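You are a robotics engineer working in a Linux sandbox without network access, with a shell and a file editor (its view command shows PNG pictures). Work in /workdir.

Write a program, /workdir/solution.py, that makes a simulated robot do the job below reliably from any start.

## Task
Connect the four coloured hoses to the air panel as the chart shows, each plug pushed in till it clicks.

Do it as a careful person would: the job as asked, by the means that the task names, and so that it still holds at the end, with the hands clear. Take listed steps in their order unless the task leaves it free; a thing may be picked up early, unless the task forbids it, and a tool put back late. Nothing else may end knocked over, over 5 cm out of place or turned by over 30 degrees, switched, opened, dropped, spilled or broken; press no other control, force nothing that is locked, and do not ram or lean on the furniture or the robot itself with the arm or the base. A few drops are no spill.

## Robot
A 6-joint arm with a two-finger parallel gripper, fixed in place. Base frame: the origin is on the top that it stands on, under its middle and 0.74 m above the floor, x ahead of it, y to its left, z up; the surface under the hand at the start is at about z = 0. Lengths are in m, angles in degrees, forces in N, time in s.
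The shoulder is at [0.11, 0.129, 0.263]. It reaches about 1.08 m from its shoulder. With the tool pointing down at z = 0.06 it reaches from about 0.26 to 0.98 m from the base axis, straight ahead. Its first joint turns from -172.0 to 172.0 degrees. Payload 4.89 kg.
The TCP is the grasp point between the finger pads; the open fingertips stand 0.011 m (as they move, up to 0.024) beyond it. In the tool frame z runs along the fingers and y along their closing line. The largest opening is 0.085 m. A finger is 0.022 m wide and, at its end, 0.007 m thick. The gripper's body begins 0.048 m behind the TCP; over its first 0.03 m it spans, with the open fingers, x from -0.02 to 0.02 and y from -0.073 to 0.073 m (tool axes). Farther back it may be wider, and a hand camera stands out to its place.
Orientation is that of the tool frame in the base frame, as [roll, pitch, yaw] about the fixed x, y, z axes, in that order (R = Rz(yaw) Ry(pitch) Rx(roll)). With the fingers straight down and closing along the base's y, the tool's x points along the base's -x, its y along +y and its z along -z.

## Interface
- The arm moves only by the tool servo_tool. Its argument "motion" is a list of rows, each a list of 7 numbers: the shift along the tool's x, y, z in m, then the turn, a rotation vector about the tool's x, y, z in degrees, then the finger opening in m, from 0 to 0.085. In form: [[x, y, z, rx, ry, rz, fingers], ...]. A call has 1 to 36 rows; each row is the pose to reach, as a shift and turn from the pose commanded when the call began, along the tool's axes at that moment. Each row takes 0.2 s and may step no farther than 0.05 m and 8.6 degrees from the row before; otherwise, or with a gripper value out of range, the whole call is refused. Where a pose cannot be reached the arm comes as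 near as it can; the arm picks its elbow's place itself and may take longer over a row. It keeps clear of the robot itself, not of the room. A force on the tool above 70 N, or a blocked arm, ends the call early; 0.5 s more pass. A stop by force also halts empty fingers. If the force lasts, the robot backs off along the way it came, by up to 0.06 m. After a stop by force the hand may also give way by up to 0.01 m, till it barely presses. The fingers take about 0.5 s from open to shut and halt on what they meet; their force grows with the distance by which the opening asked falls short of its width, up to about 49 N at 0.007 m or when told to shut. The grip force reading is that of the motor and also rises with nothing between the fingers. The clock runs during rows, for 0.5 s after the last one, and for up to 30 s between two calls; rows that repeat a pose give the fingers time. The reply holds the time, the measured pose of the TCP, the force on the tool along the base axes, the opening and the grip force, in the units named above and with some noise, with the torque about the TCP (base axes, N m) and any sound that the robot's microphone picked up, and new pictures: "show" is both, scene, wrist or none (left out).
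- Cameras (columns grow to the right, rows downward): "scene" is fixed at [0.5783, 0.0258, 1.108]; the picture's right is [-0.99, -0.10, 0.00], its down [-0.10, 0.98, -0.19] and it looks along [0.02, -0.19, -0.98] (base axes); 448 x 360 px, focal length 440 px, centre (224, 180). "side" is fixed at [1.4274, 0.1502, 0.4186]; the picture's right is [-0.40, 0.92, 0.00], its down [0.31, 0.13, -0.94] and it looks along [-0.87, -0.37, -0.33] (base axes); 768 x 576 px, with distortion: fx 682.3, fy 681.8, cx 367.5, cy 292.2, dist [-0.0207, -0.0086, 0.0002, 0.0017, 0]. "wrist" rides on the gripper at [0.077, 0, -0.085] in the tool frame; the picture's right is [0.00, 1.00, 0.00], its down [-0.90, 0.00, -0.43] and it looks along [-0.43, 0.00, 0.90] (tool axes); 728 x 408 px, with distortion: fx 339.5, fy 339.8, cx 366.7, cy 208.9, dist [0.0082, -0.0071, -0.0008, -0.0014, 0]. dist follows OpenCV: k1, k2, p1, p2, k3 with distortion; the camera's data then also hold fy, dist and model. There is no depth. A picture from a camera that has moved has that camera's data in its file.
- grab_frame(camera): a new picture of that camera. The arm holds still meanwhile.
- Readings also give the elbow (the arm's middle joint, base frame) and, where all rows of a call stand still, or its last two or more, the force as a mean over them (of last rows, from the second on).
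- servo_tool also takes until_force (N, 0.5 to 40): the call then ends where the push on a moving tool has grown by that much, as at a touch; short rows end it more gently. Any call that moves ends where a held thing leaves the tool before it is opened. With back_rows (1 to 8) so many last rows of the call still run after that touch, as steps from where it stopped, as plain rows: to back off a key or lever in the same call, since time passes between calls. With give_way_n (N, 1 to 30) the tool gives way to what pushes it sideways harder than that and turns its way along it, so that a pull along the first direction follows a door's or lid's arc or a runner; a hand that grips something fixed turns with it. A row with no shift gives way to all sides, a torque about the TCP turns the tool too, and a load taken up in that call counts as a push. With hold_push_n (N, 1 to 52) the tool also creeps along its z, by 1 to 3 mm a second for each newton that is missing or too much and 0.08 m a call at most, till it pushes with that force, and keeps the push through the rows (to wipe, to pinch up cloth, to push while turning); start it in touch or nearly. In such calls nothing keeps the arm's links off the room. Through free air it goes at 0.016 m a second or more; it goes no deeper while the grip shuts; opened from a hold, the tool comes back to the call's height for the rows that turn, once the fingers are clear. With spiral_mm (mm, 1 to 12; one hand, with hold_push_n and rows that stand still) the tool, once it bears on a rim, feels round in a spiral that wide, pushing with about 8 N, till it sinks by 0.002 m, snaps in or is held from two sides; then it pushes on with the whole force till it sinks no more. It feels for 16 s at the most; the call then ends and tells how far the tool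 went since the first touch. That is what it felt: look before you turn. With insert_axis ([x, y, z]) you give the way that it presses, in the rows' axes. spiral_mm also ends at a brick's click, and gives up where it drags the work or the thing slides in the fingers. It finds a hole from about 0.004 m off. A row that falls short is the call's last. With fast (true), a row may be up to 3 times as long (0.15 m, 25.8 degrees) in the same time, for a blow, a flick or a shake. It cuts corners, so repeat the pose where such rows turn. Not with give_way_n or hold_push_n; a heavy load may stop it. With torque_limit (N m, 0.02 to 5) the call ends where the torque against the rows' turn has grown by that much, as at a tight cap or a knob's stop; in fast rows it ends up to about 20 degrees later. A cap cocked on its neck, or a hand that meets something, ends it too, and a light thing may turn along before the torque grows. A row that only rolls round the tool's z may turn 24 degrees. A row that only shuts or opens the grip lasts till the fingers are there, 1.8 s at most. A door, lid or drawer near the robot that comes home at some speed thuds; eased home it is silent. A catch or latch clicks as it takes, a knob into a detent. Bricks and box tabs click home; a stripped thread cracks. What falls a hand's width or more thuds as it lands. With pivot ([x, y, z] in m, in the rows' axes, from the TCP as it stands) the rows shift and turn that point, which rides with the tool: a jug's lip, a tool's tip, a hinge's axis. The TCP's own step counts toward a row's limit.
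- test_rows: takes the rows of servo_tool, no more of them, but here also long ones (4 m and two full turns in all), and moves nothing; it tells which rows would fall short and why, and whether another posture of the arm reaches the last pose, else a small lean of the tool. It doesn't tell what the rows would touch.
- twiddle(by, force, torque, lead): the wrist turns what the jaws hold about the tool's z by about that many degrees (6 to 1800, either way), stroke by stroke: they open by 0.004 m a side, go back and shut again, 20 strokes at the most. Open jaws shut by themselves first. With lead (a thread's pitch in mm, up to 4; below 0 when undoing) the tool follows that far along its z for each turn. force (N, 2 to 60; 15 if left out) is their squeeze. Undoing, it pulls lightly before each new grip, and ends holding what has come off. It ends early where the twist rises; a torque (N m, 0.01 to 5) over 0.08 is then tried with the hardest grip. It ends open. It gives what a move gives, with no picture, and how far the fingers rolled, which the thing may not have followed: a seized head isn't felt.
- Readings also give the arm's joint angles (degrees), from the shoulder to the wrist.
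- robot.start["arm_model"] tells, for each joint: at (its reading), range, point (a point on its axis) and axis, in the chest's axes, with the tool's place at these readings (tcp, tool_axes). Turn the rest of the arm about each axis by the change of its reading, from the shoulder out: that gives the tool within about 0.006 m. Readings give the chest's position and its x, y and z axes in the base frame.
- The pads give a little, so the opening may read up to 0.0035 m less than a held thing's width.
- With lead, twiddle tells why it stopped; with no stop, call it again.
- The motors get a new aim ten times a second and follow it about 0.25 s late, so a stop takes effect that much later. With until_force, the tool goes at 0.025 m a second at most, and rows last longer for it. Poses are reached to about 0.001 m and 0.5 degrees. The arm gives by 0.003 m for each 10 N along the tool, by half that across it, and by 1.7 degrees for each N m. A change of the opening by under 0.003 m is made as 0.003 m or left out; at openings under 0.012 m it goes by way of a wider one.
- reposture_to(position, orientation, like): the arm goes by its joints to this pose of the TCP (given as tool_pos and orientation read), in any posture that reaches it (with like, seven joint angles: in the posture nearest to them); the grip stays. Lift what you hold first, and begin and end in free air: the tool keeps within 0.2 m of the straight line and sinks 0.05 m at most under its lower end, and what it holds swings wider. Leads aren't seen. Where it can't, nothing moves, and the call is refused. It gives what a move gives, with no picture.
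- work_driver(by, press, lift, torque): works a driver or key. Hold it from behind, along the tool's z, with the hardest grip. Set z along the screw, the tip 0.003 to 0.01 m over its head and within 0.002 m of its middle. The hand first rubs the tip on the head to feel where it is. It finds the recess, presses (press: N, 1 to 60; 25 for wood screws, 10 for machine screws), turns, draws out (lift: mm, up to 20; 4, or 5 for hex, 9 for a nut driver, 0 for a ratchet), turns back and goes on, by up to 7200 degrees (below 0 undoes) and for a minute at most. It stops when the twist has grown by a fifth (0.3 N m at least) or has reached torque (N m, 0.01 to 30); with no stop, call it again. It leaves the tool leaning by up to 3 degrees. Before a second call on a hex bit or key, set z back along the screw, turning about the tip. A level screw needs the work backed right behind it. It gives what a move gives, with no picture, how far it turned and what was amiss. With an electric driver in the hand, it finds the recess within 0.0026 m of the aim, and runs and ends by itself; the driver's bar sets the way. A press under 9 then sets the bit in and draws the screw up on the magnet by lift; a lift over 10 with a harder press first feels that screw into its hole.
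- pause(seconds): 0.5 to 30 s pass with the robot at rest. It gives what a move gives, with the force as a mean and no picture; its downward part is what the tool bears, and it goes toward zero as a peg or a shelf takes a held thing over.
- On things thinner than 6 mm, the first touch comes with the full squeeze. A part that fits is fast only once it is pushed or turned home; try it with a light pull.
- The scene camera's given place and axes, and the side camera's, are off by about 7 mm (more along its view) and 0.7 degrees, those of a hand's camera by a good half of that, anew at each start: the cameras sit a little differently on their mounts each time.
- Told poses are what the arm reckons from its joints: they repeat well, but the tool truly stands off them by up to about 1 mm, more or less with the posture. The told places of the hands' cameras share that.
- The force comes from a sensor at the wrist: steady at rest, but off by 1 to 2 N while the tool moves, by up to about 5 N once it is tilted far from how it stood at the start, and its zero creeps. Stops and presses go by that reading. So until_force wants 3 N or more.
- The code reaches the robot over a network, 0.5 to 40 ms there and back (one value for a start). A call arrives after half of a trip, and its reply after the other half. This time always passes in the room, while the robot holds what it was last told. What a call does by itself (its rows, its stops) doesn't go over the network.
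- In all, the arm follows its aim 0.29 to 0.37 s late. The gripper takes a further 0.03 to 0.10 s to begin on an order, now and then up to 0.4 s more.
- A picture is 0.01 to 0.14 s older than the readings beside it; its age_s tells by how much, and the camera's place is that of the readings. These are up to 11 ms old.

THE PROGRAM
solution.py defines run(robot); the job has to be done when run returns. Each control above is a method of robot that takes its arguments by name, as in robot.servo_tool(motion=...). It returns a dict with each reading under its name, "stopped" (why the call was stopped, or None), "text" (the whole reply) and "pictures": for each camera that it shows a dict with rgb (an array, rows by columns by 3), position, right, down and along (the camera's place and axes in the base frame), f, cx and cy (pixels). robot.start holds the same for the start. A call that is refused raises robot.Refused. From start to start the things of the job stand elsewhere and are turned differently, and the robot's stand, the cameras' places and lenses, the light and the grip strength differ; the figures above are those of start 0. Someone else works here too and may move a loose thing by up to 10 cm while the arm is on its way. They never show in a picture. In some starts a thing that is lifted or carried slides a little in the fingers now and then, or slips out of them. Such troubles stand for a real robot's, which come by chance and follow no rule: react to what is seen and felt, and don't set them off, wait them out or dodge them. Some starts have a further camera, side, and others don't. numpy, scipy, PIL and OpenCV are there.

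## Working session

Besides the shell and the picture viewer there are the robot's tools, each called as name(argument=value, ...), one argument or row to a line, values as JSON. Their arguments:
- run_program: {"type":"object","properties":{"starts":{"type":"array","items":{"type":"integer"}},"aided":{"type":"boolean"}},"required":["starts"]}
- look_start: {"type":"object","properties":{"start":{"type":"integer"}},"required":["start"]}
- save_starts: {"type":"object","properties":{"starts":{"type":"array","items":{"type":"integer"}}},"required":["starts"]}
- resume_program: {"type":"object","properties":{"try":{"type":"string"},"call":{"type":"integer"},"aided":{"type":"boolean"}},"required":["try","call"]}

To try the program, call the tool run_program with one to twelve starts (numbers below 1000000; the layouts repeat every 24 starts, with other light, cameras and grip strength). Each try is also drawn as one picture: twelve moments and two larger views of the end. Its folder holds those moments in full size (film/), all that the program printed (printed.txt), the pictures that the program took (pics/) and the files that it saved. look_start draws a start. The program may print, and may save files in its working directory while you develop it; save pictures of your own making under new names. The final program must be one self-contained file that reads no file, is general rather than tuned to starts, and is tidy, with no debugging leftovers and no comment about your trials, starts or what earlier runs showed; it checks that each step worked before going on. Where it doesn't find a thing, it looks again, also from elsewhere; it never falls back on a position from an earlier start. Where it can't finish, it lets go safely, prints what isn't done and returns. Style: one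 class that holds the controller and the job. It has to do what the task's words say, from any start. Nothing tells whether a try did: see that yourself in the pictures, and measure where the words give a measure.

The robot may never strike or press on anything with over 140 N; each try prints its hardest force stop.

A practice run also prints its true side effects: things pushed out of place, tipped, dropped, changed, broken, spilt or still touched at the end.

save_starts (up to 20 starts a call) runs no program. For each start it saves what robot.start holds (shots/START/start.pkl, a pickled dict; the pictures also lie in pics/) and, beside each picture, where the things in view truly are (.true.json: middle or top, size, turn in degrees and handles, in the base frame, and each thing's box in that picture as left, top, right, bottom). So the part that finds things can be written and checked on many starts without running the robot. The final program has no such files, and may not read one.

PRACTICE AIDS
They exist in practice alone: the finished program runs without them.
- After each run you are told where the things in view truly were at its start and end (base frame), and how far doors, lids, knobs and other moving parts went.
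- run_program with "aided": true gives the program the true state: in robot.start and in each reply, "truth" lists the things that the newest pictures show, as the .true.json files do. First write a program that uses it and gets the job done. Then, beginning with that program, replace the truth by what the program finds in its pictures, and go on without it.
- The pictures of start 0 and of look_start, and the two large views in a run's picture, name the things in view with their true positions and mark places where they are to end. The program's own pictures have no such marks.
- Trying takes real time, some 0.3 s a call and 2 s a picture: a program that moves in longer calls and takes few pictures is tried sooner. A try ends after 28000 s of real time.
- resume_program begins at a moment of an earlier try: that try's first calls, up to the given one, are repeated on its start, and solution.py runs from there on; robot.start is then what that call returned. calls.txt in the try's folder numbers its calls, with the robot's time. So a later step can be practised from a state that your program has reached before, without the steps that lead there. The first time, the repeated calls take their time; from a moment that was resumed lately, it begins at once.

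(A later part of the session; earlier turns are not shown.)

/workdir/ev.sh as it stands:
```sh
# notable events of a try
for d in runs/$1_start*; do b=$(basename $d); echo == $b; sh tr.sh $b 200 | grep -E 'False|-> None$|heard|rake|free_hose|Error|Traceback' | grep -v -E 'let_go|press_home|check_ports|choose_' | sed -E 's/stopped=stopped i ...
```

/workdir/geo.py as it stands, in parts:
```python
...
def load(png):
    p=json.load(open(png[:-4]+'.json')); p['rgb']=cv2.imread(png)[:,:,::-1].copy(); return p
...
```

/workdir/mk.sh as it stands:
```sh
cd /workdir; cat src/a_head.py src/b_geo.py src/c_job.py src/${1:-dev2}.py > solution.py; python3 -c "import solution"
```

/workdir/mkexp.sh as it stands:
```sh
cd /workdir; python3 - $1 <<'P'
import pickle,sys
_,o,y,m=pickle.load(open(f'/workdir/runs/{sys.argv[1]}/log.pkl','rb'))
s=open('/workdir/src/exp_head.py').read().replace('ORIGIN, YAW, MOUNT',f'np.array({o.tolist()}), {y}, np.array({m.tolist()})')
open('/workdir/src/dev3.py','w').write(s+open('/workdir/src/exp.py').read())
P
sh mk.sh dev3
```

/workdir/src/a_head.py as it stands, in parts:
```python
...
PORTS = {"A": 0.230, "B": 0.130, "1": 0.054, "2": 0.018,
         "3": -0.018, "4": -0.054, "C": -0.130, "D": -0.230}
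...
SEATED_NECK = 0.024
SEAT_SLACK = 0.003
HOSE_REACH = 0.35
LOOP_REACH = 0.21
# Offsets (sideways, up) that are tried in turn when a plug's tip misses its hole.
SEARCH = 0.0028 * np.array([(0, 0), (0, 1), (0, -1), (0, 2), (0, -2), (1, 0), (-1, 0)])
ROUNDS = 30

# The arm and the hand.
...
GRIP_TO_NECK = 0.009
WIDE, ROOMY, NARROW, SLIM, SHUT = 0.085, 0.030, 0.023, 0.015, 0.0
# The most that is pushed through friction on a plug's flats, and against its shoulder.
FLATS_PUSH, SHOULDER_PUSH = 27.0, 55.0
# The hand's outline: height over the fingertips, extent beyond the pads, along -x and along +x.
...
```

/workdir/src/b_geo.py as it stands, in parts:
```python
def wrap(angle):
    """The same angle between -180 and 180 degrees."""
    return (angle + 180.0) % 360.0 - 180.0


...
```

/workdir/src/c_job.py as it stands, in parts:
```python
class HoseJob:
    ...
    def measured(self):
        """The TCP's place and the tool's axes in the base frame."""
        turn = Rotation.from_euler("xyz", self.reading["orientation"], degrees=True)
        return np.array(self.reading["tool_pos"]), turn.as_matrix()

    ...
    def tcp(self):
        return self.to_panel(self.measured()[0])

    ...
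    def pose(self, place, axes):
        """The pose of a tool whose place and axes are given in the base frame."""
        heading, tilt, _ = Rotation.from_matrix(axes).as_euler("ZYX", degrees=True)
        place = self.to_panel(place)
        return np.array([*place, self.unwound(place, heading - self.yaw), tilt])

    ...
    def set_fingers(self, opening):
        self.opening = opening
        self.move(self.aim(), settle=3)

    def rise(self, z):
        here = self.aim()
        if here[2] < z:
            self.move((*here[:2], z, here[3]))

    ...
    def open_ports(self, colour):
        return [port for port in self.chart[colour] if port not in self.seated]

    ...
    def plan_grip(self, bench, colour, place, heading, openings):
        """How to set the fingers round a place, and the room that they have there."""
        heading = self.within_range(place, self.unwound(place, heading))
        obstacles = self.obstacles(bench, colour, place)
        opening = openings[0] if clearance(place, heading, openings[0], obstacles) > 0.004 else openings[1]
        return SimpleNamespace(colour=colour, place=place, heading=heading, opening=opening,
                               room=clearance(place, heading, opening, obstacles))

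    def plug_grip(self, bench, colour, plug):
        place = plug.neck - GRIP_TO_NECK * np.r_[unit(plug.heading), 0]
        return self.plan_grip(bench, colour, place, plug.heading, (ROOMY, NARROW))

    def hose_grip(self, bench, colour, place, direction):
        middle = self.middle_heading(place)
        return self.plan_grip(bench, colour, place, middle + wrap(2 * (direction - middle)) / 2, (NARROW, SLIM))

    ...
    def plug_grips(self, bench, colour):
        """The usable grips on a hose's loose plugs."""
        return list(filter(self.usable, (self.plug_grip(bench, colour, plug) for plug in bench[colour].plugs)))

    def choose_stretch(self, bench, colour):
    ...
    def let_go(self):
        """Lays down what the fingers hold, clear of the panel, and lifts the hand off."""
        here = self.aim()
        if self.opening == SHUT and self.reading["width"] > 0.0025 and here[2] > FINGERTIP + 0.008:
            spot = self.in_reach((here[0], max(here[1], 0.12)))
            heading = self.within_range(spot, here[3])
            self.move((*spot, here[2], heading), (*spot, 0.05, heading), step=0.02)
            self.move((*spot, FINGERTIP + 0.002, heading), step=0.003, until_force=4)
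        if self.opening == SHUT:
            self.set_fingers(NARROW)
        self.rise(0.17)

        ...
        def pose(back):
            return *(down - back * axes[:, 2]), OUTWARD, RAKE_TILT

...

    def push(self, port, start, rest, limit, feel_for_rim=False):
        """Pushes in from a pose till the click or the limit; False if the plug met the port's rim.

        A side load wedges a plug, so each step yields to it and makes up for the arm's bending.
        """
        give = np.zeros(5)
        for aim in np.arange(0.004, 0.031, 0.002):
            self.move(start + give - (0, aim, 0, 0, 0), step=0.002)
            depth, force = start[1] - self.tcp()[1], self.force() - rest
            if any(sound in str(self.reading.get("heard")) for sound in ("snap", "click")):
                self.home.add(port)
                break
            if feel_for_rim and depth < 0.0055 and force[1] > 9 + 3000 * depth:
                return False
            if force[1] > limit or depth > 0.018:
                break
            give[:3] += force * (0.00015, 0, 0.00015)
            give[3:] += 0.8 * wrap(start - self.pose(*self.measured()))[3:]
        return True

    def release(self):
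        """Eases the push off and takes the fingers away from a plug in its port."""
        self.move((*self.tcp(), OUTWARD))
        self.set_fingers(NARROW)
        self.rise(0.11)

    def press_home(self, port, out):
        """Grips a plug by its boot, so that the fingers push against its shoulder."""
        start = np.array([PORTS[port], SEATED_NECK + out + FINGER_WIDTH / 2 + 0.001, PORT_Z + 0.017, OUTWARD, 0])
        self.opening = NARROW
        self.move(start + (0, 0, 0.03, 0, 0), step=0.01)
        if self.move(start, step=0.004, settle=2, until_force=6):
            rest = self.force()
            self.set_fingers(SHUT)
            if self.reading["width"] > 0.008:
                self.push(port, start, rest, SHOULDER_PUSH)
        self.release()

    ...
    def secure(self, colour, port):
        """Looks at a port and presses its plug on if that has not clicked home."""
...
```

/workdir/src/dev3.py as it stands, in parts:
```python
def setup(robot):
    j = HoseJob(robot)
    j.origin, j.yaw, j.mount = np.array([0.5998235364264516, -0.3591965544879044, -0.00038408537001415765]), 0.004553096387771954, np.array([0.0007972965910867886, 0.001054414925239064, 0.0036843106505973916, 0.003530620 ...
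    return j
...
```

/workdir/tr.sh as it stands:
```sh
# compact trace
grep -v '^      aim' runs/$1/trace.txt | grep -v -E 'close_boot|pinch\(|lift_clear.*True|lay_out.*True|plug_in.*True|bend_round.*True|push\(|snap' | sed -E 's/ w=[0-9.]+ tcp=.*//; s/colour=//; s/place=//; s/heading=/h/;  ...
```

resume_program(
  try="018_start11",
  call=58,
)

```text
start 11: the program ran to its end; ended at 127 s after 36 calls; force stops 0; side effects: none; picture: runs/019_start11/film.png
truly, at the start (base frame, m): blue air hose middle [0.387, -0.193, 0.004]; blue hose plug middle [0.552, -0.239, 0.007], turned -35.0 degrees; blue hose plug middle [0.236, -0.115, 0.007], turned -8.0 degrees; yellow air hose middle [0.807, -0.167, 0.004]; yellow hose plug middle [0.977, -0.182, 0.007], turned -20.0 degrees; yellow hose plug middle [0.644, -0.117, 0.007], turned 4.0 degrees; red air hose middle [0.772, -0.296, 0.004]; red hose plug middle [0.931, -0.234, 0.007], turned 4.0 degrees; red hose plug middle [0.604, -0.325, 0.007], turned 28.0 degrees; green air hose middle [0.352, -0.281, 0.004]; green hose plug middle [0.521, -0.298, 0.007], turned -25.0 degrees; green hose plug middle [0.189, -0.229, 0.007], turned -8.0 degrees; hose chart middle [0.508, -0.586, 0.133], turned 176.0 degrees
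truly, at the end (base frame, m): blue air hose middle [0.673, -0.178, 0.019]; blue hose plug middle [0.654, -0.349, 0.04], turned -4.0 degrees; blue hose plug middle [0.723, -0.012, 0.007], turned 44.0 degrees; yellow air hose middle [0.807, -0.167, 0.004]; yellow hose plug middle [0.977, -0.182, 0.007], turned -27.0 degrees; yellow hose plug middle [0.644, -0.117, 0.007], turned -44.0 degrees; red air hose middle [0.772, -0.296, 0.004]; red hose plug middle [0.931, -0.234, 0.007], turned 4.0 degrees; red hose plug middle [0.604, -0.325, 0.007], turned 28.0 degrees; green air hose middle [0.352, -0.281, 0.004]; green hose plug middle [0.521, -0.298, 0.007], turned -25.0 degrees; green hose plug middle [0.189, -0.229, 0.007], turned -8.0 degrees; hose chart middle [0.508, -0.586, 0.133], turned 176.0 degrees
```

```bash
cd /workdir; cat runs/019_start11/trace.txt | sed -E 's/ +/ /g'
```

```text
0.005988906421071721
shut 57.0 tcp [53.8 42.5 57. 90. 0.2] F [0.3 0.5 0.3] M [-0.01 0.03 -0.02] None
probe 56.0 tcp [53.7 42.4 57. 89.9 0.1] F [-0.7 1. 2.8] M [0.01 0.07 0. ] None
probe 55.0 tcp [53.7 42.4 56.9 89.9 0.1] F [-1.5 1.8 4.8] M [0.06 0.05 0.05] None
probe 54.0 tcp [53.8 42.4 56.6 89.9 0.2] F [-1.8 2. 6.3] M [0.14 0. 0.05] None
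probe 53.0 tcp [53.9 42.5 56.3 89.9 0.2] F [-2.1 1.9 6.3] M [0.16 0.03 0.05] None
probe 52.0 tcp [53.7 42.4 55.8 89.9 0.1] F [-2.8 2.3 7.8] M [ 0.23 -0.03 0.08] None
probe 53.0 tcp [53.7 42.4 55.8 89.9 0.1] F [-2.3 2.2 7.2] M [0.22 0.03 0.03] None
probe 54.0 tcp [53.8 42.4 55.8 89.9 0.1] F [-1.7 1.5 5.2] M [0.15 0.01 0.01] None
probe 55.0 tcp [53.7 42.4 55.8 89.9 0. ] F [-1.1 0.9 2.8] M [ 0.05 -0.02 0. ] None
probe 55.9 tcp [53.7 42.4 55.8 89.9 0. ] F [-0.2 0.4 0.1] M [-0.07 0.01 -0.03] None
probe 56.8 tcp [53.6 42.5 56.2 90. -0.3] F [ 0.3 -0.7 0.4] M [ 0.15 -0.02 -0. ] None
probe 57.8 tcp [53.8 42.5 57.5 89.9 -0.5] F [-0.8 2.4 -0.4] M [ 0.13 0.04 -0.01] None
probe 59.0 tcp [54.1 42.3 59. 89.9 -0.5] F [-1.1 2.2 -0.5] M [ 0.14 0.03 -0.01] None
probe 60.0 tcp [54.2 42.4 59.2 89.9 -0.2] F [ 0.8 3.7 -5.5] M [-0.13 0.01 -0.03] None
probe 61.0 tcp [54.1 42.9 59.8 89.9 -0.2] F [ 1. 3.2 -6. ] M [-0.12 0.01 -0.03] None
probe 62.0 tcp [54. 42.5 60.7 89.9 -0.2] F [ 1.5 2.6 -6.6] M [-0.08 0.04 -0.05] None
probe 63.0 tcp [54. 42.5 61.1 89.9 -0.2] F [ 1.3 3. -7.2] M [-0.19 0.01 -0.03] None
mid 57.4 tcp [54.2 42.7 60.4 89.8 0.3] F [-1.4 6.5 3. ] M [-0.02 0.02 0.01] None
push 58.4 tcp [54.3 42.6 60.4 89.8 -0.1] F [-2. 11.3 2.4] M [ 0. 0.05 -0. ] None
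push 56.9 tcp [54.4 42.4 59.3 90.4 -0.3] F [-1.8 18.9 3.2] M [ 0.01 -0.03 0.01] None
push 56.2 tcp [54.7 42.5 58.5 90.1 -0.2] F [-0.5 22.5 3.3] M [0.06 0.03 0.02] None
push 56.2 tcp [54.3 42.1 57.6 90.1 -0.5] F [ 0.7 26.2 2.7] M [ 0.14 -0.03 -0.03] None
push 56.8 tcp [54. 41.3 57.2 90. -0.4] F [ 1.6 30.5 0. ] M [ 0.1 0.06 -0.06] None
push 57.8 tcp [53.9 41.1 57.1 90. -0.6] F [ 0.4 33.9 -0.4] M [ 0.05 0.05 -0.02] None
push 58.9 tcp [53.6 37.2 58.2 90.3 0.1] F [ 2.3 28.5 -2.7] M [-0.04 0.02 -0.02] None
push 59.1 tcp [53.9 35. 58. 90.1 0.3] F [ 0.6 28.3 -1.6] M [-0.01 0.03 -0.04] snap
0.0006180969115666332
```

```bash
cd /workdir; python3 - <<'P'
h=open('src/a_head.py').read()
h=h.replace("ROUNDS = 30\n","# The heights through which a plug's back end is rocked when the plug sticks short of its click.\nWIGGLE = 0.0015 * np.array([1, 2, 3, 2, 1, 0, -1, -2, -3, -2, -1, 0])\nROUNDS = 30\n")
h=h.replace("27.0, 55.0","27.0, 50.0").replace("0.023, 0.015, 0.0","0.023, 0.016, 0.0")
open('src/a_head.py','w').write(h)
c=open('src/c_job.py').read()
def rep(a,b):
    global c
    assert c.count(a)==1,(c.count(a),a)
    c=c.replace(a,b)
a=c.index('    def push('); b=c.index('    def release(')
c=c[:a]+'''    def push(self, port, start, rest, limit, wiggle=(), feel_for_rim=False):
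        """Pushes in from a pose till the click or the limit; False if the plug met the port's rim.

        A plug wedges when it is aslant or under a side load. So each step makes up for the
        arm's bending and yields a little to side forces.
        """
        line, give, aim, heights = start.copy(), np.zeros(5), 0.004, list(wiggle)
        while aim < 0.032:
            self.move(line + give - (0, aim, 0, 0, 0), step=0.002)
            depth, force = start[1] - self.tcp()[1], self.force() - rest
            if any(sound in str(self.reading.get("heard")) for sound in ("snap", "click")):
                self.home.add(port)
                break
            if feel_for_rim and depth < 0.0055 and force[1] > 9 + 3000 * depth:
                return False
            if depth > 0.018 or (force[1] > limit and not heights):
                break
            give += wrap(line - self.pose(*self.measured())) * (0.5, 0, 0.5, 0.8, 0.8)
            give[:3] += force * (0.00012, 0, 0.00012)
            if force[1] > limit:
                line[2] = start[2] + heights.pop(0)
            else:
                aim += 0.002
        return True

'''+c[b:]
rep("self.push(port, start, rest, SHOULDER_PUSH)","self.push(port, start + (0, 0, DROOP, 0, 0), rest, SHOULDER_PUSH, WIGGLE)")
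rep('''        if self.opening == SHUT:
            self.set_fingers(NARROW)
        self.rise(0.17)''','''        if self.opening < NARROW:
            self.set_fingers(NARROW)
        self.rise(0.17)''')
rep('''        return self.plan_grip(bench, colour, place, middle + wrap(2 * (direction - middle)) / 2, (NARROW, SLIM))''',
'''        by_plug = any(np.hypot(*(plug.neck - place)[:2]) < 0.028 for plug in bench[colour].plugs)
        return self.plan_grip(bench, colour, place, middle + wrap(2 * (direction - middle)) / 2,
                              (ROOMY, NARROW) if by_plug else (NARROW, SLIM))''')
rep('''        return list(filter(self.usable, (self.plug_grip(bench, colour, plug) for plug in bench[colour].plugs)))
''','''        plugs = bench[colour].plugs
        grips = [self.plug_grip(bench, colour, plug) for plug in plugs[:len(self.open_ports(colour))]]
        return list(filter(self.usable, grips))
''')
open('src/c_job.py','w').write(c)
h=open('src/a_head.py').read()
h=h.replace("SEAT_SLACK = 0.003\n","SEAT_SLACK = 0.003\nDROOP = 0.0012\n")
open('src/a_head.py','w').write(h)
P
cat > src/exp.py <<'E'
np.set_printoptions(suppress=True)
def run(robot):
    global DROOP
    j = setup(robot); j.opening = NARROW
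    port = min(PORTS, key=lambda p: abs(PORTS[p] - j.tcp()[0])); colour = dict(zip('1B2A3C4D', 'blue blue yellow yellow red red green green'.split()))[port]
    j.seated.add(port); mv = j.move; log = []
    DROOP = BIAS
    def move(*a, **k):
        r = mv(*a, **k)
        if k.get('step') == 0.002: log.append('%.1f,%.1f:%.0f/%.0f' % (*j.tcp()[1:] * 1000, *j.force()[1:]))
        return r
    j.move = move
    j.secure(colour, port); print(port, j.home, ' '.join(log))
BIAS = -0.002
E
sh mkexp.sh 018_start11
```

```text
(no output)
```

resume_program(
  try="018_start11",
  call=58,
)

```text
start 11: the program ran to its end; ended at 115 s after 23 calls; force stops 0; side effects: none; picture: runs/020_start11/film.png
truly, at the start (base frame, m): blue air hose middle [0.387, -0.193, 0.004]; blue hose plug middle [0.552, -0.239, 0.007], turned -35.0 degrees; blue hose plug middle [0.236, -0.115, 0.007], turned -8.0 degrees; yellow air hose middle [0.807, -0.167, 0.004]; yellow hose plug middle [0.977, -0.182, 0.007], turned -20.0 degrees; yellow hose plug middle [0.644, -0.117, 0.007], turned 4.0 degrees; red air hose middle [0.772, -0.296, 0.004]; red hose plug middle [0.931, -0.234, 0.007], turned 4.0 degrees; red hose plug middle [0.604, -0.325, 0.007], turned 28.0 degrees; green air hose middle [0.352, -0.281, 0.004]; green hose plug middle [0.521, -0.298, 0.007], turned -25.0 degrees; green hose plug middle [0.189, -0.229, 0.007], turned -8.0 degrees; hose chart middle [0.508, -0.586, 0.133], turned 176.0 degrees
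truly, at the end (base frame, m): blue air hose middle [0.673, -0.178, 0.018]; blue hose plug middle [0.654, -0.349, 0.04], turned -9.0 degrees; blue hose plug middle [0.723, -0.012, 0.007], turned 33.0 degrees; yellow air hose middle [0.807, -0.167, 0.004]; yellow hose plug middle [0.977, -0.182, 0.007], turned -25.0 degrees; yellow hose plug middle [0.644, -0.117, 0.007], turned -44.0 degrees; red air hose middle [0.772, -0.296, 0.004]; red hose plug middle [0.931, -0.234, 0.007], turned 4.0 degrees; red hose plug middle [0.604, -0.325, 0.007], turned 28.0 degrees; green air hose middle [0.352, -0.281, 0.004]; green hose plug middle [0.521, -0.298, 0.007], turned -25.0 degrees; green hose plug middle [0.189, -0.229, 0.007], turned -8.0 degrees; hose chart middle [0.508, -0.586, 0.133], turned 176.0 degrees
1 {'1'} 42.0,56.7:11/6 41.7,55.9:16/6 41.6,55.7:21/4 41.5,55.7:27/5 41.4,55.5:32/6 41.4,55.3:35/4 39.5,55.1:36/2 39.2,55.1:41/3 39.1,55.0:45/2 39.0,55.1:51/3 38.9,54.9:51/-2 34.8,57.2:38/-4
```

```bash
cd /workdir; sh mk.sh dev2; cp solution.py v/sol_021.py
```

```text
(no output)
```

run_program(
  starts=[36,37,38,40,42,45,46,47],
)

```text
start 36: the program ran to its end; ended at 675 s after 410 calls; force stops 0; side effects: none; picture: runs/021_start36/film.png
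truly, at the start (base frame, m): blue air hose middle [0.409, -0.195, 0.004]; blue hose plug middle [0.576, -0.161, 0.007], turned -8.0 degrees; blue hose plug middle [0.238, -0.194, 0.007], turned 19.0 degrees; yellow air hose middle [0.91, -0.17, 0.004]; yellow hose plug middle [1.081, -0.172, 0.007], turned -10.0 degrees; yellow hose plug middle [0.744, -0.133, 0.007], turned 8.0 degrees; red air hose middle [0.769, -0.201, 0.006]; red hose plug middle [0.932, -0.153, 0.008], turned -169.0 degrees; red hose plug middle [0.599, -0.211, 0.007], turned -42.0 degrees; green air hose middle [0.425, -0.08, 0.004]; green hose plug middle [0.593, -0.107, 0.007], turned -28.0 degrees; green hose plug middle [0.266, -0.019, 0.007], turned -11.0 degrees; hose chart middle [0.623, -0.539, 0.133], turned 179.0 degrees
truly, at the end (base frame, m): blue air hose middle [0.698, -0.206, 0.02]; blue hose plug middle [0.654, -0.299, 0.04], turned -24.0 degrees; blue hose plug middle [0.73, -0.298, 0.04], turned 53.0 degrees; yellow air hose middle [0.724, -0.222, 0.031]; yellow hose plug middle [0.83, -0.299, 0.041], turned 90.0 degrees; yellow hose plug middle [0.618, -0.299, 0.04], turned 16.0 degrees; red air hose middle [0.526, -0.209, 0.023]; red hose plug middle [0.582, -0.299, 0.04], turned 144.0 degrees; red hose plug middle [0.47, -0.298, 0.04], turned 36.0 degrees; green air hose middle [0.458, -0.214, 0.021]; green hose plug middle [0.37, -0.299, 0.04], turned -61.0 degrees; green hose plug middle [0.546, -0.299, 0.04], turned 89.0 degrees; hose chart middle [0.623, -0.539, 0.133], turned 179.0 degrees
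All four hoses are connected.
setbacks 0 pushes 12 press 4 free 1 rake 0 short 0 real 718

start 37: the program ran to its end; ended at 755 s after 478 calls; force stops 0; side effects: none; picture: runs/021_start37/film.png
truly, at the start (base frame, m): blue air hose middle [0.374, -0.141, 0.004]; blue hose plug middle [0.528, -0.072, 0.007], turned 9.0 degrees; blue hose plug middle [0.208, -0.174, 0.007], turned 36.0 degrees; yellow air hose middle [0.665, -0.043, 0.004]; yellow hose plug middle [0.835, -0.029, 0.007], turned -11.0 degrees; yellow hose plug middle [0.496, -0.02, 0.007], turned 13.0 degrees; red air hose middle [0.827, -0.245, 0.004]; red hose plug middle [0.992, -0.202, 0.007], turned -3.0 degrees; red hose plug middle [0.657, -0.253, 0.007], turned 21.0 degrees; green air hose middle [0.412, -0.073, 0.007]; green hose plug middle [0.579, -0.116, 0.007], turned -153.0 degrees; green hose plug middle [0.247, -0.023, 0.007], turned -2.0 degrees
truly, at the end (base frame, m): blue air hose middle [0.64, -0.206, 0.025]; blue hose plug middle [0.68, -0.299, 0.04], turned -87.0 degrees; blue hose plug middle [0.604, -0.299, 0.04], turned -14.0 degrees; yellow air hose middle [0.674, -0.225, 0.022]; yellow hose plug middle [0.78, -0.299, 0.04], turned -33.0 degrees; yellow hose plug middle [0.568, -0.299, 0.04], turned 125.0 degrees; red air hose middle [0.479, -0.21, 0.022]; red hose plug middle [0.532, -0.299, 0.04], turned -19.0 degrees; red hose plug middle [0.42, -0.299, 0.04], turned 25.0 degrees; green air hose middle [0.412, -0.214, 0.023]; green hose plug middle [0.32, -0.299, 0.04], turned -24.0 degrees; green hose plug middle [0.496, -0.299, 0.04], turned 49.0 degrees; hose chart middle [0.48, -0.534, 0.133], turned 176.0 degrees
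All four hoses are connected.
setbacks 0 pushes 12 press 3 free 3 rake 0 short 0 real 833

start 38: the program ran to its end; ended at 661 s after 427 calls; force stops 0; side effects: none; picture: runs/021_start38/film.png
truly, at the start (base frame, m): blue air hose middle [0.287, -0.282, 0.004]; blue hose plug middle [0.456, -0.262, 0.007], turned -13.0 degrees; blue hose plug middle [0.117, -0.268, 0.007], turned 14.0 degrees; yellow air hose middle [0.783, -0.118, 0.004]; yellow hose plug middle [0.951, -0.149, 0.007], turned -26.0 degrees; yellow hose plug middle [0.626, -0.053, 0.007], turned -2.0 degrees; red air hose middle [0.785, -0.247, 0.004]; red hose plug middle [0.956, -0.243, 0.007], turned -16.0 degrees; red hose plug middle [0.618, -0.215, 0.007], turned 8.0 degrees; green air hose middle [0.347, -0.153, 0.004]; green hose plug middle [0.515, -0.18, 0.007], turned -28.0 degrees; green hose plug middle [0.188, -0.092, 0.007], turned -11.0 degrees
truly, at the end (base frame, m): blue air hose middle [0.645, -0.206, 0.021]; blue hose plug middle [0.604, -0.299, 0.04], turned -73.0 degrees; blue hose plug middle [0.68, -0.299, 0.04], turned 89.0 degrees; yellow air hose middle [0.674, -0.222, 0.031]; yellow hose plug middle [0.78, -0.299, 0.04], turned 40.0 degrees; yellow hose plug middle [0.568, -0.299, 0.04], turned 137.0 degrees; red air hose middle [0.477, -0.21, 0.023]; red hose plug middle [0.532, -0.299, 0.04], turned 41.0 degrees; red hose plug middle [0.42, -0.299, 0.04], turned 50.0 degrees; green air hose middle [0.408, -0.214, 0.021]; green hose plug middle [0.32, -0.299, 0.04], turned -69.0 degrees; green hose plug middle [0.496, -0.299, 0.04], turned -146.0 degrees; hose chart middle [0.587, -0.53, 0.133], turned -177.0 degrees
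All four hoses are connected.
setbacks 0 pushes 12 press 4 free 1 rake 0 short 0 real 734

start 40: the program ran to its end; ended at 754 s after 478 calls; force stops 0; side effects: none; picture: runs/021_start40/film.png
truly, at the start (base frame, m): blue air hose middle [0.407, -0.276, 0.004]; blue hose plug middle [0.577, -0.264, 0.007], turned -16.0 degrees; blue hose plug middle [0.239, -0.253, 0.007], turned 11.0 degrees; yellow air hose middle [0.811, -0.127, 0.004]; yellow hose plug middle [0.965, -0.054, 0.007], turned 10.0 degrees; yellow hose plug middle [0.645, -0.166, 0.007], turned 34.0 degrees; red air hose middle [0.851, -0.34, 0.004]; red hose plug middle [1.019, -0.309, 0.007], turned -7.0 degrees; red hose plug middle [0.681, -0.335, 0.007], turned 17.0 degrees; green air hose middle [0.357, -0.205, 0.004]; green hose plug middle [0.522, -0.164, 0.007], turned -5.0 degrees; green hose plug middle [0.186, -0.211, 0.007], turned 12.0 degrees
truly, at the end (base frame, m): blue air hose middle [0.695, -0.256, 0.021]; blue hose plug middle [0.654, -0.349, 0.04], turned -150.0 degrees; blue hose plug middle [0.73, -0.349, 0.04], turned 101.0 degrees; yellow air hose middle [0.724, -0.269, 0.03]; yellow hose plug middle [0.618, -0.349, 0.04], turned -158.0 degrees; yellow hose plug middle [0.83, -0.349, 0.041], turned -77.0 degrees; red air hose middle [0.522, -0.258, 0.023]; red hose plug middle [0.47, -0.349, 0.04], turned 0.0 degrees; red hose plug middle [0.582, -0.349, 0.04], turned 0.0 degrees; green air hose middle [0.458, -0.264, 0.021]; green hose plug middle [0.37, -0.349, 0.04], turned -86.0 degrees; green hose plug middle [0.546, -0.349, 0.04], turned 111.0 degrees; hose chart middle [0.546, -0.598, 0.133], turned 178.0 degrees
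All four hoses are connected.
setbacks 0 pushes 13 press 5 free 2 rake 0 short 1 real 809

start 42: the program ran to its end; ended at 621 s after 402 calls; force stops 0; side effects: none; picture: runs/021_start42/film.png
truly, at the start (base frame, m): blue air hose middle [0.398, -0.189, 0.004]; blue hose plug middle [0.567, -0.216, 0.007], turned -29.0 degrees; blue hose plug middle [0.239, -0.129, 0.007], turned -2.0 degrees; yellow air hose middle [0.659, -0.192, 0.004]; yellow hose plug middle [0.828, -0.212, 0.007], turned -22.0 degrees; yellow hose plug middle [0.498, -0.136, 0.007], turned 2.0 degrees; red air hose middle [0.77, -0.315, 0.004]; red hose plug middle [0.939, -0.333, 0.007], turned -24.0 degrees; red hose plug middle [0.608, -0.263, 0.007], turned 1.0 degrees; green air hose middle [0.3, -0.317, 0.004]; green hose plug middle [0.461, -0.261, 0.007], turned 0.0 degrees; green hose plug middle [0.131, -0.339, 0.007], turned 17.0 degrees; hose chart middle [0.489, -0.586, 0.133], turned -175.0 degrees
truly, at the end (base frame, m): blue air hose middle [0.594, -0.256, 0.021]; blue hose plug middle [0.554, -0.349, 0.04], turned -36.0 degrees; blue hose plug middle [0.63, -0.349, 0.04], turned 103.0 degrees; yellow air hose middle [0.624, -0.272, 0.031]; yellow hose plug middle [0.73, -0.349, 0.04], turned -41.0 degrees; yellow hose plug middle [0.518, -0.349, 0.04], turned 93.0 degrees; red air hose middle [0.43, -0.26, 0.022]; red hose plug middle [0.482, -0.349, 0.04], turned -25.0 degrees; red hose plug middle [0.37, -0.349, 0.04], turned 8.0 degrees; green air hose middle [0.359, -0.266, 0.024]; green hose plug middle [0.446, -0.349, 0.04], turned 23.0 degrees; green hose plug middle [0.27, -0.349, 0.04], turned 21.0 degrees; hose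 chart middle [0.489, -0.586, 0.133], turned -175.0 degrees
All four hoses are connected.
setbacks 0 pushes 12 press 4 free 0 rake 0 short 0 real 697

start 45: the program ran to its end; ended at 662 s after 413 calls; force stops 0; side effects: none; picture: runs/021_start45/film.png
truly, at the start (base frame, m): blue air hose middle [0.501, -0.236, 0.004]; blue hose plug middle [0.671, -0.227, 0.007], turned -17.0 degrees; blue hose plug middle [0.333, -0.21, 0.007], turned 10.0 degrees; yellow air hose middle [0.808, -0.028, 0.004]; yellow hose plug middle [0.979, -0.019, 0.007], turned -13.0 degrees; yellow hose plug middle [0.64, -0.001, 0.007], turned 11.0 degrees; red air hose middle [0.775, -0.112, 0.004]; red hose plug middle [0.944, -0.133, 0.007], turned -25.0 degrees; red hose plug middle [0.614, -0.057, 0.007], turned -1.0 degrees; green air hose middle [0.493, -0.095, 0.004]; green hose plug middle [0.66, -0.125, 0.007], turned -29.0 degrees; green hose plug middle [0.335, -0.03, 0.007], turned -12.0 degrees
truly, at the end (base frame, m): blue air hose middle [0.703, -0.159, 0.025]; blue hose plug middle [0.73, -0.249, 0.04], turned -56.0 degrees; blue hose plug middle [0.654, -0.249, 0.04], turned 24.0 degrees; yellow air hose middle [0.724, -0.171, 0.036]; yellow hose plug middle [0.83, -0.249, 0.041], turned 71.0 degrees; yellow hose plug middle [0.618, -0.249, 0.04], turned 125.0 degrees; red air hose middle [0.53, -0.16, 0.022]; red hose plug middle [0.582, -0.249, 0.04], turned -11.0 degrees; red hose plug middle [0.47, -0.249, 0.04], turned 7.0 degrees; green air hose middle [0.458, -0.164, 0.023]; green hose plug middle [0.37, -0.249, 0.04], turned -101.0 degrees; green hose plug middle [0.546, -0.249, 0.04], turned -62.0 degrees; hose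 chart middle [0.662, -0.491, 0.133], turned 179.0 degrees
All four hoses are connected.
setbacks 0 pushes 11 press 3 free 1 rake 0 short 0 real 708

start 46: the program ran to its end; ended at 677 s after 442 calls; force stops 0; side effects: none; picture: runs/021_start46/film.png
truly, at the start (base frame, m): blue air hose middle [0.333, -0.273, 0.004]; blue hose plug middle [0.503, -0.288, 0.007], turned -25.0 degrees; blue hose plug middle [0.17, -0.224, 0.007], turned 2.0 degrees; yellow air hose middle [0.73, -0.165, 0.004]; yellow hose plug middle [0.898, -0.134, 0.007], turned -8.0 degrees; yellow hose plug middle [0.56, -0.159, 0.007], turned 49.0 degrees; red air hose middle [0.657, -0.149, 0.009]; red hose plug middle [0.822, -0.101, 0.007], turned 49.0 degrees; red hose plug middle [0.489, -0.165, 0.007], turned -113.0 degrees; green air hose middle [0.38, -0.174, 0.004]; green hose plug middle [0.543, -0.22, 0.007], turned -37.0 degrees; green hose plug middle [0.229, -0.094, 0.007], turned -15.0 degrees
truly, at the end (base frame, m): blue air hose middle [0.641, -0.204, 0.033]; blue hose plug middle [0.68, -0.299, 0.04], turned -179.0 degrees; blue hose plug middle [0.604, -0.299, 0.04], turned 180.0 degrees; yellow air hose middle [0.675, -0.22, 0.023]; yellow hose plug middle [0.568, -0.299, 0.04], turned -40.0 degrees; yellow hose plug middle [0.78, -0.299, 0.04], turned -9.0 degrees; red air hose middle [0.478, -0.208, 0.029]; red hose plug middle [0.42, -0.299, 0.04], turned -57.0 degrees; red hose plug middle [0.532, -0.299, 0.04], turned -144.0 degrees; green air hose middle [0.407, -0.214, 0.022]; green hose plug middle [0.32, -0.299, 0.04], turned -130.0 degrees; green hose plug middle [0.496, -0.299, 0.04], turned -2.0 degrees; hose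 chart middle [0.536, -0.538, 0.133], turned 176.0 degrees
All four hoses are connected.
setbacks 0 pushes 13 press 5 free 1 rake 0 short 0 real 742

start 47: the program ran to its end; ended at 692 s after 447 calls; force stops 0; side effects: none; picture: runs/021_start47/film.png
truly, at the start (base frame, m): blue air hose middle [0.328, -0.262, 0.004]; blue hose plug middle [0.496, -0.291, 0.007], turned -30.0 degrees; blue hose plug middle [0.169, -0.199, 0.007], turned -3.0 degrees; yellow air hose middle [0.779, -0.226, 0.004]; yellow hose plug middle [0.945, -0.267, 0.007], turned -10.0 degrees; yellow hose plug middle [0.627, -0.149, 0.007], turned -27.0 degrees; red air hose middle [0.74, -0.279, 0.006]; red hose plug middle [0.887, -0.22, 0.008], turned -157.0 degrees; red hose plug middle [0.591, -0.233, 0.007], turned -92.0 degrees; green air hose middle [0.417, -0.077, 0.004]; green hose plug middle [0.587, -0.086, 0.007], turned -22.0 degrees; green hose plug middle [0.253, -0.033, 0.007], turned -5.0 degrees
truly, at the end (base frame, m): blue air hose middle [0.642, -0.205, 0.024]; blue hose plug middle [0.68, -0.299, 0.04], turned 64.0 degrees; blue hose plug middle [0.604, -0.298, 0.04], turned -73.0 degrees; yellow air hose middle [0.674, -0.225, 0.022]; yellow hose plug middle [0.78, -0.299, 0.04], turned 16.0 degrees; yellow hose plug middle [0.568, -0.299, 0.04], turned 96.0 degrees; red air hose middle [0.476, -0.21, 0.022]; red hose plug middle [0.532, -0.299, 0.04], turned 33.0 degrees; red hose plug middle [0.42, -0.299, 0.04], turned 168.0 degrees; green air hose middle [0.408, -0.214, 0.024]; green hose plug middle [0.32, -0.299, 0.04], turned -70.0 degrees; green hose plug middle [0.496, -0.299, 0.04], turned 153.0 degrees;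 hose chart middle [0.534, -0.534, 0.133], turned -179.0 degrees
All four hoses are connected.
setbacks 0 pushes 12 press 4 free 2 rake 0 short 0 real 746
```

```bash
cd /workdir; sh ev.sh 021 | head -120; ls runs | tail -12; wc src/*.py
```

```text
== 021_start36
t=60 #33-44 free_hose({yellow [167.7, 175.0, 3.0] h175.5 o30.0 room=26.8}) -> True
== 021_start37
t=76 #37-49 free_hose({blue [-254.0, 149.8, 3.0] h173.0 o23.0 room=27.2}) -> True
t=116 #65-76 free_hose({green [-206.0, 284.8, 3.0] h173.0 o23.0 room=26.3}) -> True
t=157 #91-102 free_hose({green [-214.4, 239.2, 3.0] h163.4 o30.0 room=27.2}) -> True
== 021_start38
t=64 #34-45 free_hose({red [89.7, 93.0, 3.0] h184.5 o30.0 room=27.0}) -> True
== 021_start40
t=58 #32-43 free_hose({green [-102.8, 192.1, 3.0] h194.5 o30.0 room=27.6}) -> True
   #60 servo_tool heard=None stopped=None F=[-0.1, 0.1, 0.0] w=0.0231 ['row 17 (row 17: joint 3 at its end (1 is at the shoulder); short by 0.009 m an
t=108 #59-71 free_hose({red [314.4, 22.1, 3.0] h214.8 o23.0 room=9.3}) -> True
== 021_start42
== 021_start45
t=191 #113-124 free_hose({green [36.5, 141.4, 3.0] h167.3 o30.0 room=15.5}) -> True
== 021_start46
t=69 #41-53 free_hose({blue [-326.7, 72.2, 3.0] h157.5 o23.0 room=26.3}) -> True
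== 021_start47
t=71 #37-49 free_hose({blue [-309.1, 84.1, 3.0] h149.7 o23.0 room=27.4}) -> True
t=105 #62-73 free_hose({green [-19.5, 231.1, 3.0] h185.4 o23.0 room=7.3}) -> True
018_start7
018_start9
019_start11
020_start11
021_start36
021_start37
021_start38
021_start40
021_start42
021_start45
021_start46
021_start47
   74   575  3430 src/a_head.py
  340  2059 16293 src/b_geo.py
  624  3345 30483 src/c_job.py
   25   101   954 src/dev1.py
   57   391  3466 src/dev2.py
   20    92   934 src/dev3.py
   14    71   597 src/exp.py
    6    14   106 src/exp_head.py
    4     3    43 src/final.py
 1164  6651 56306 total
```

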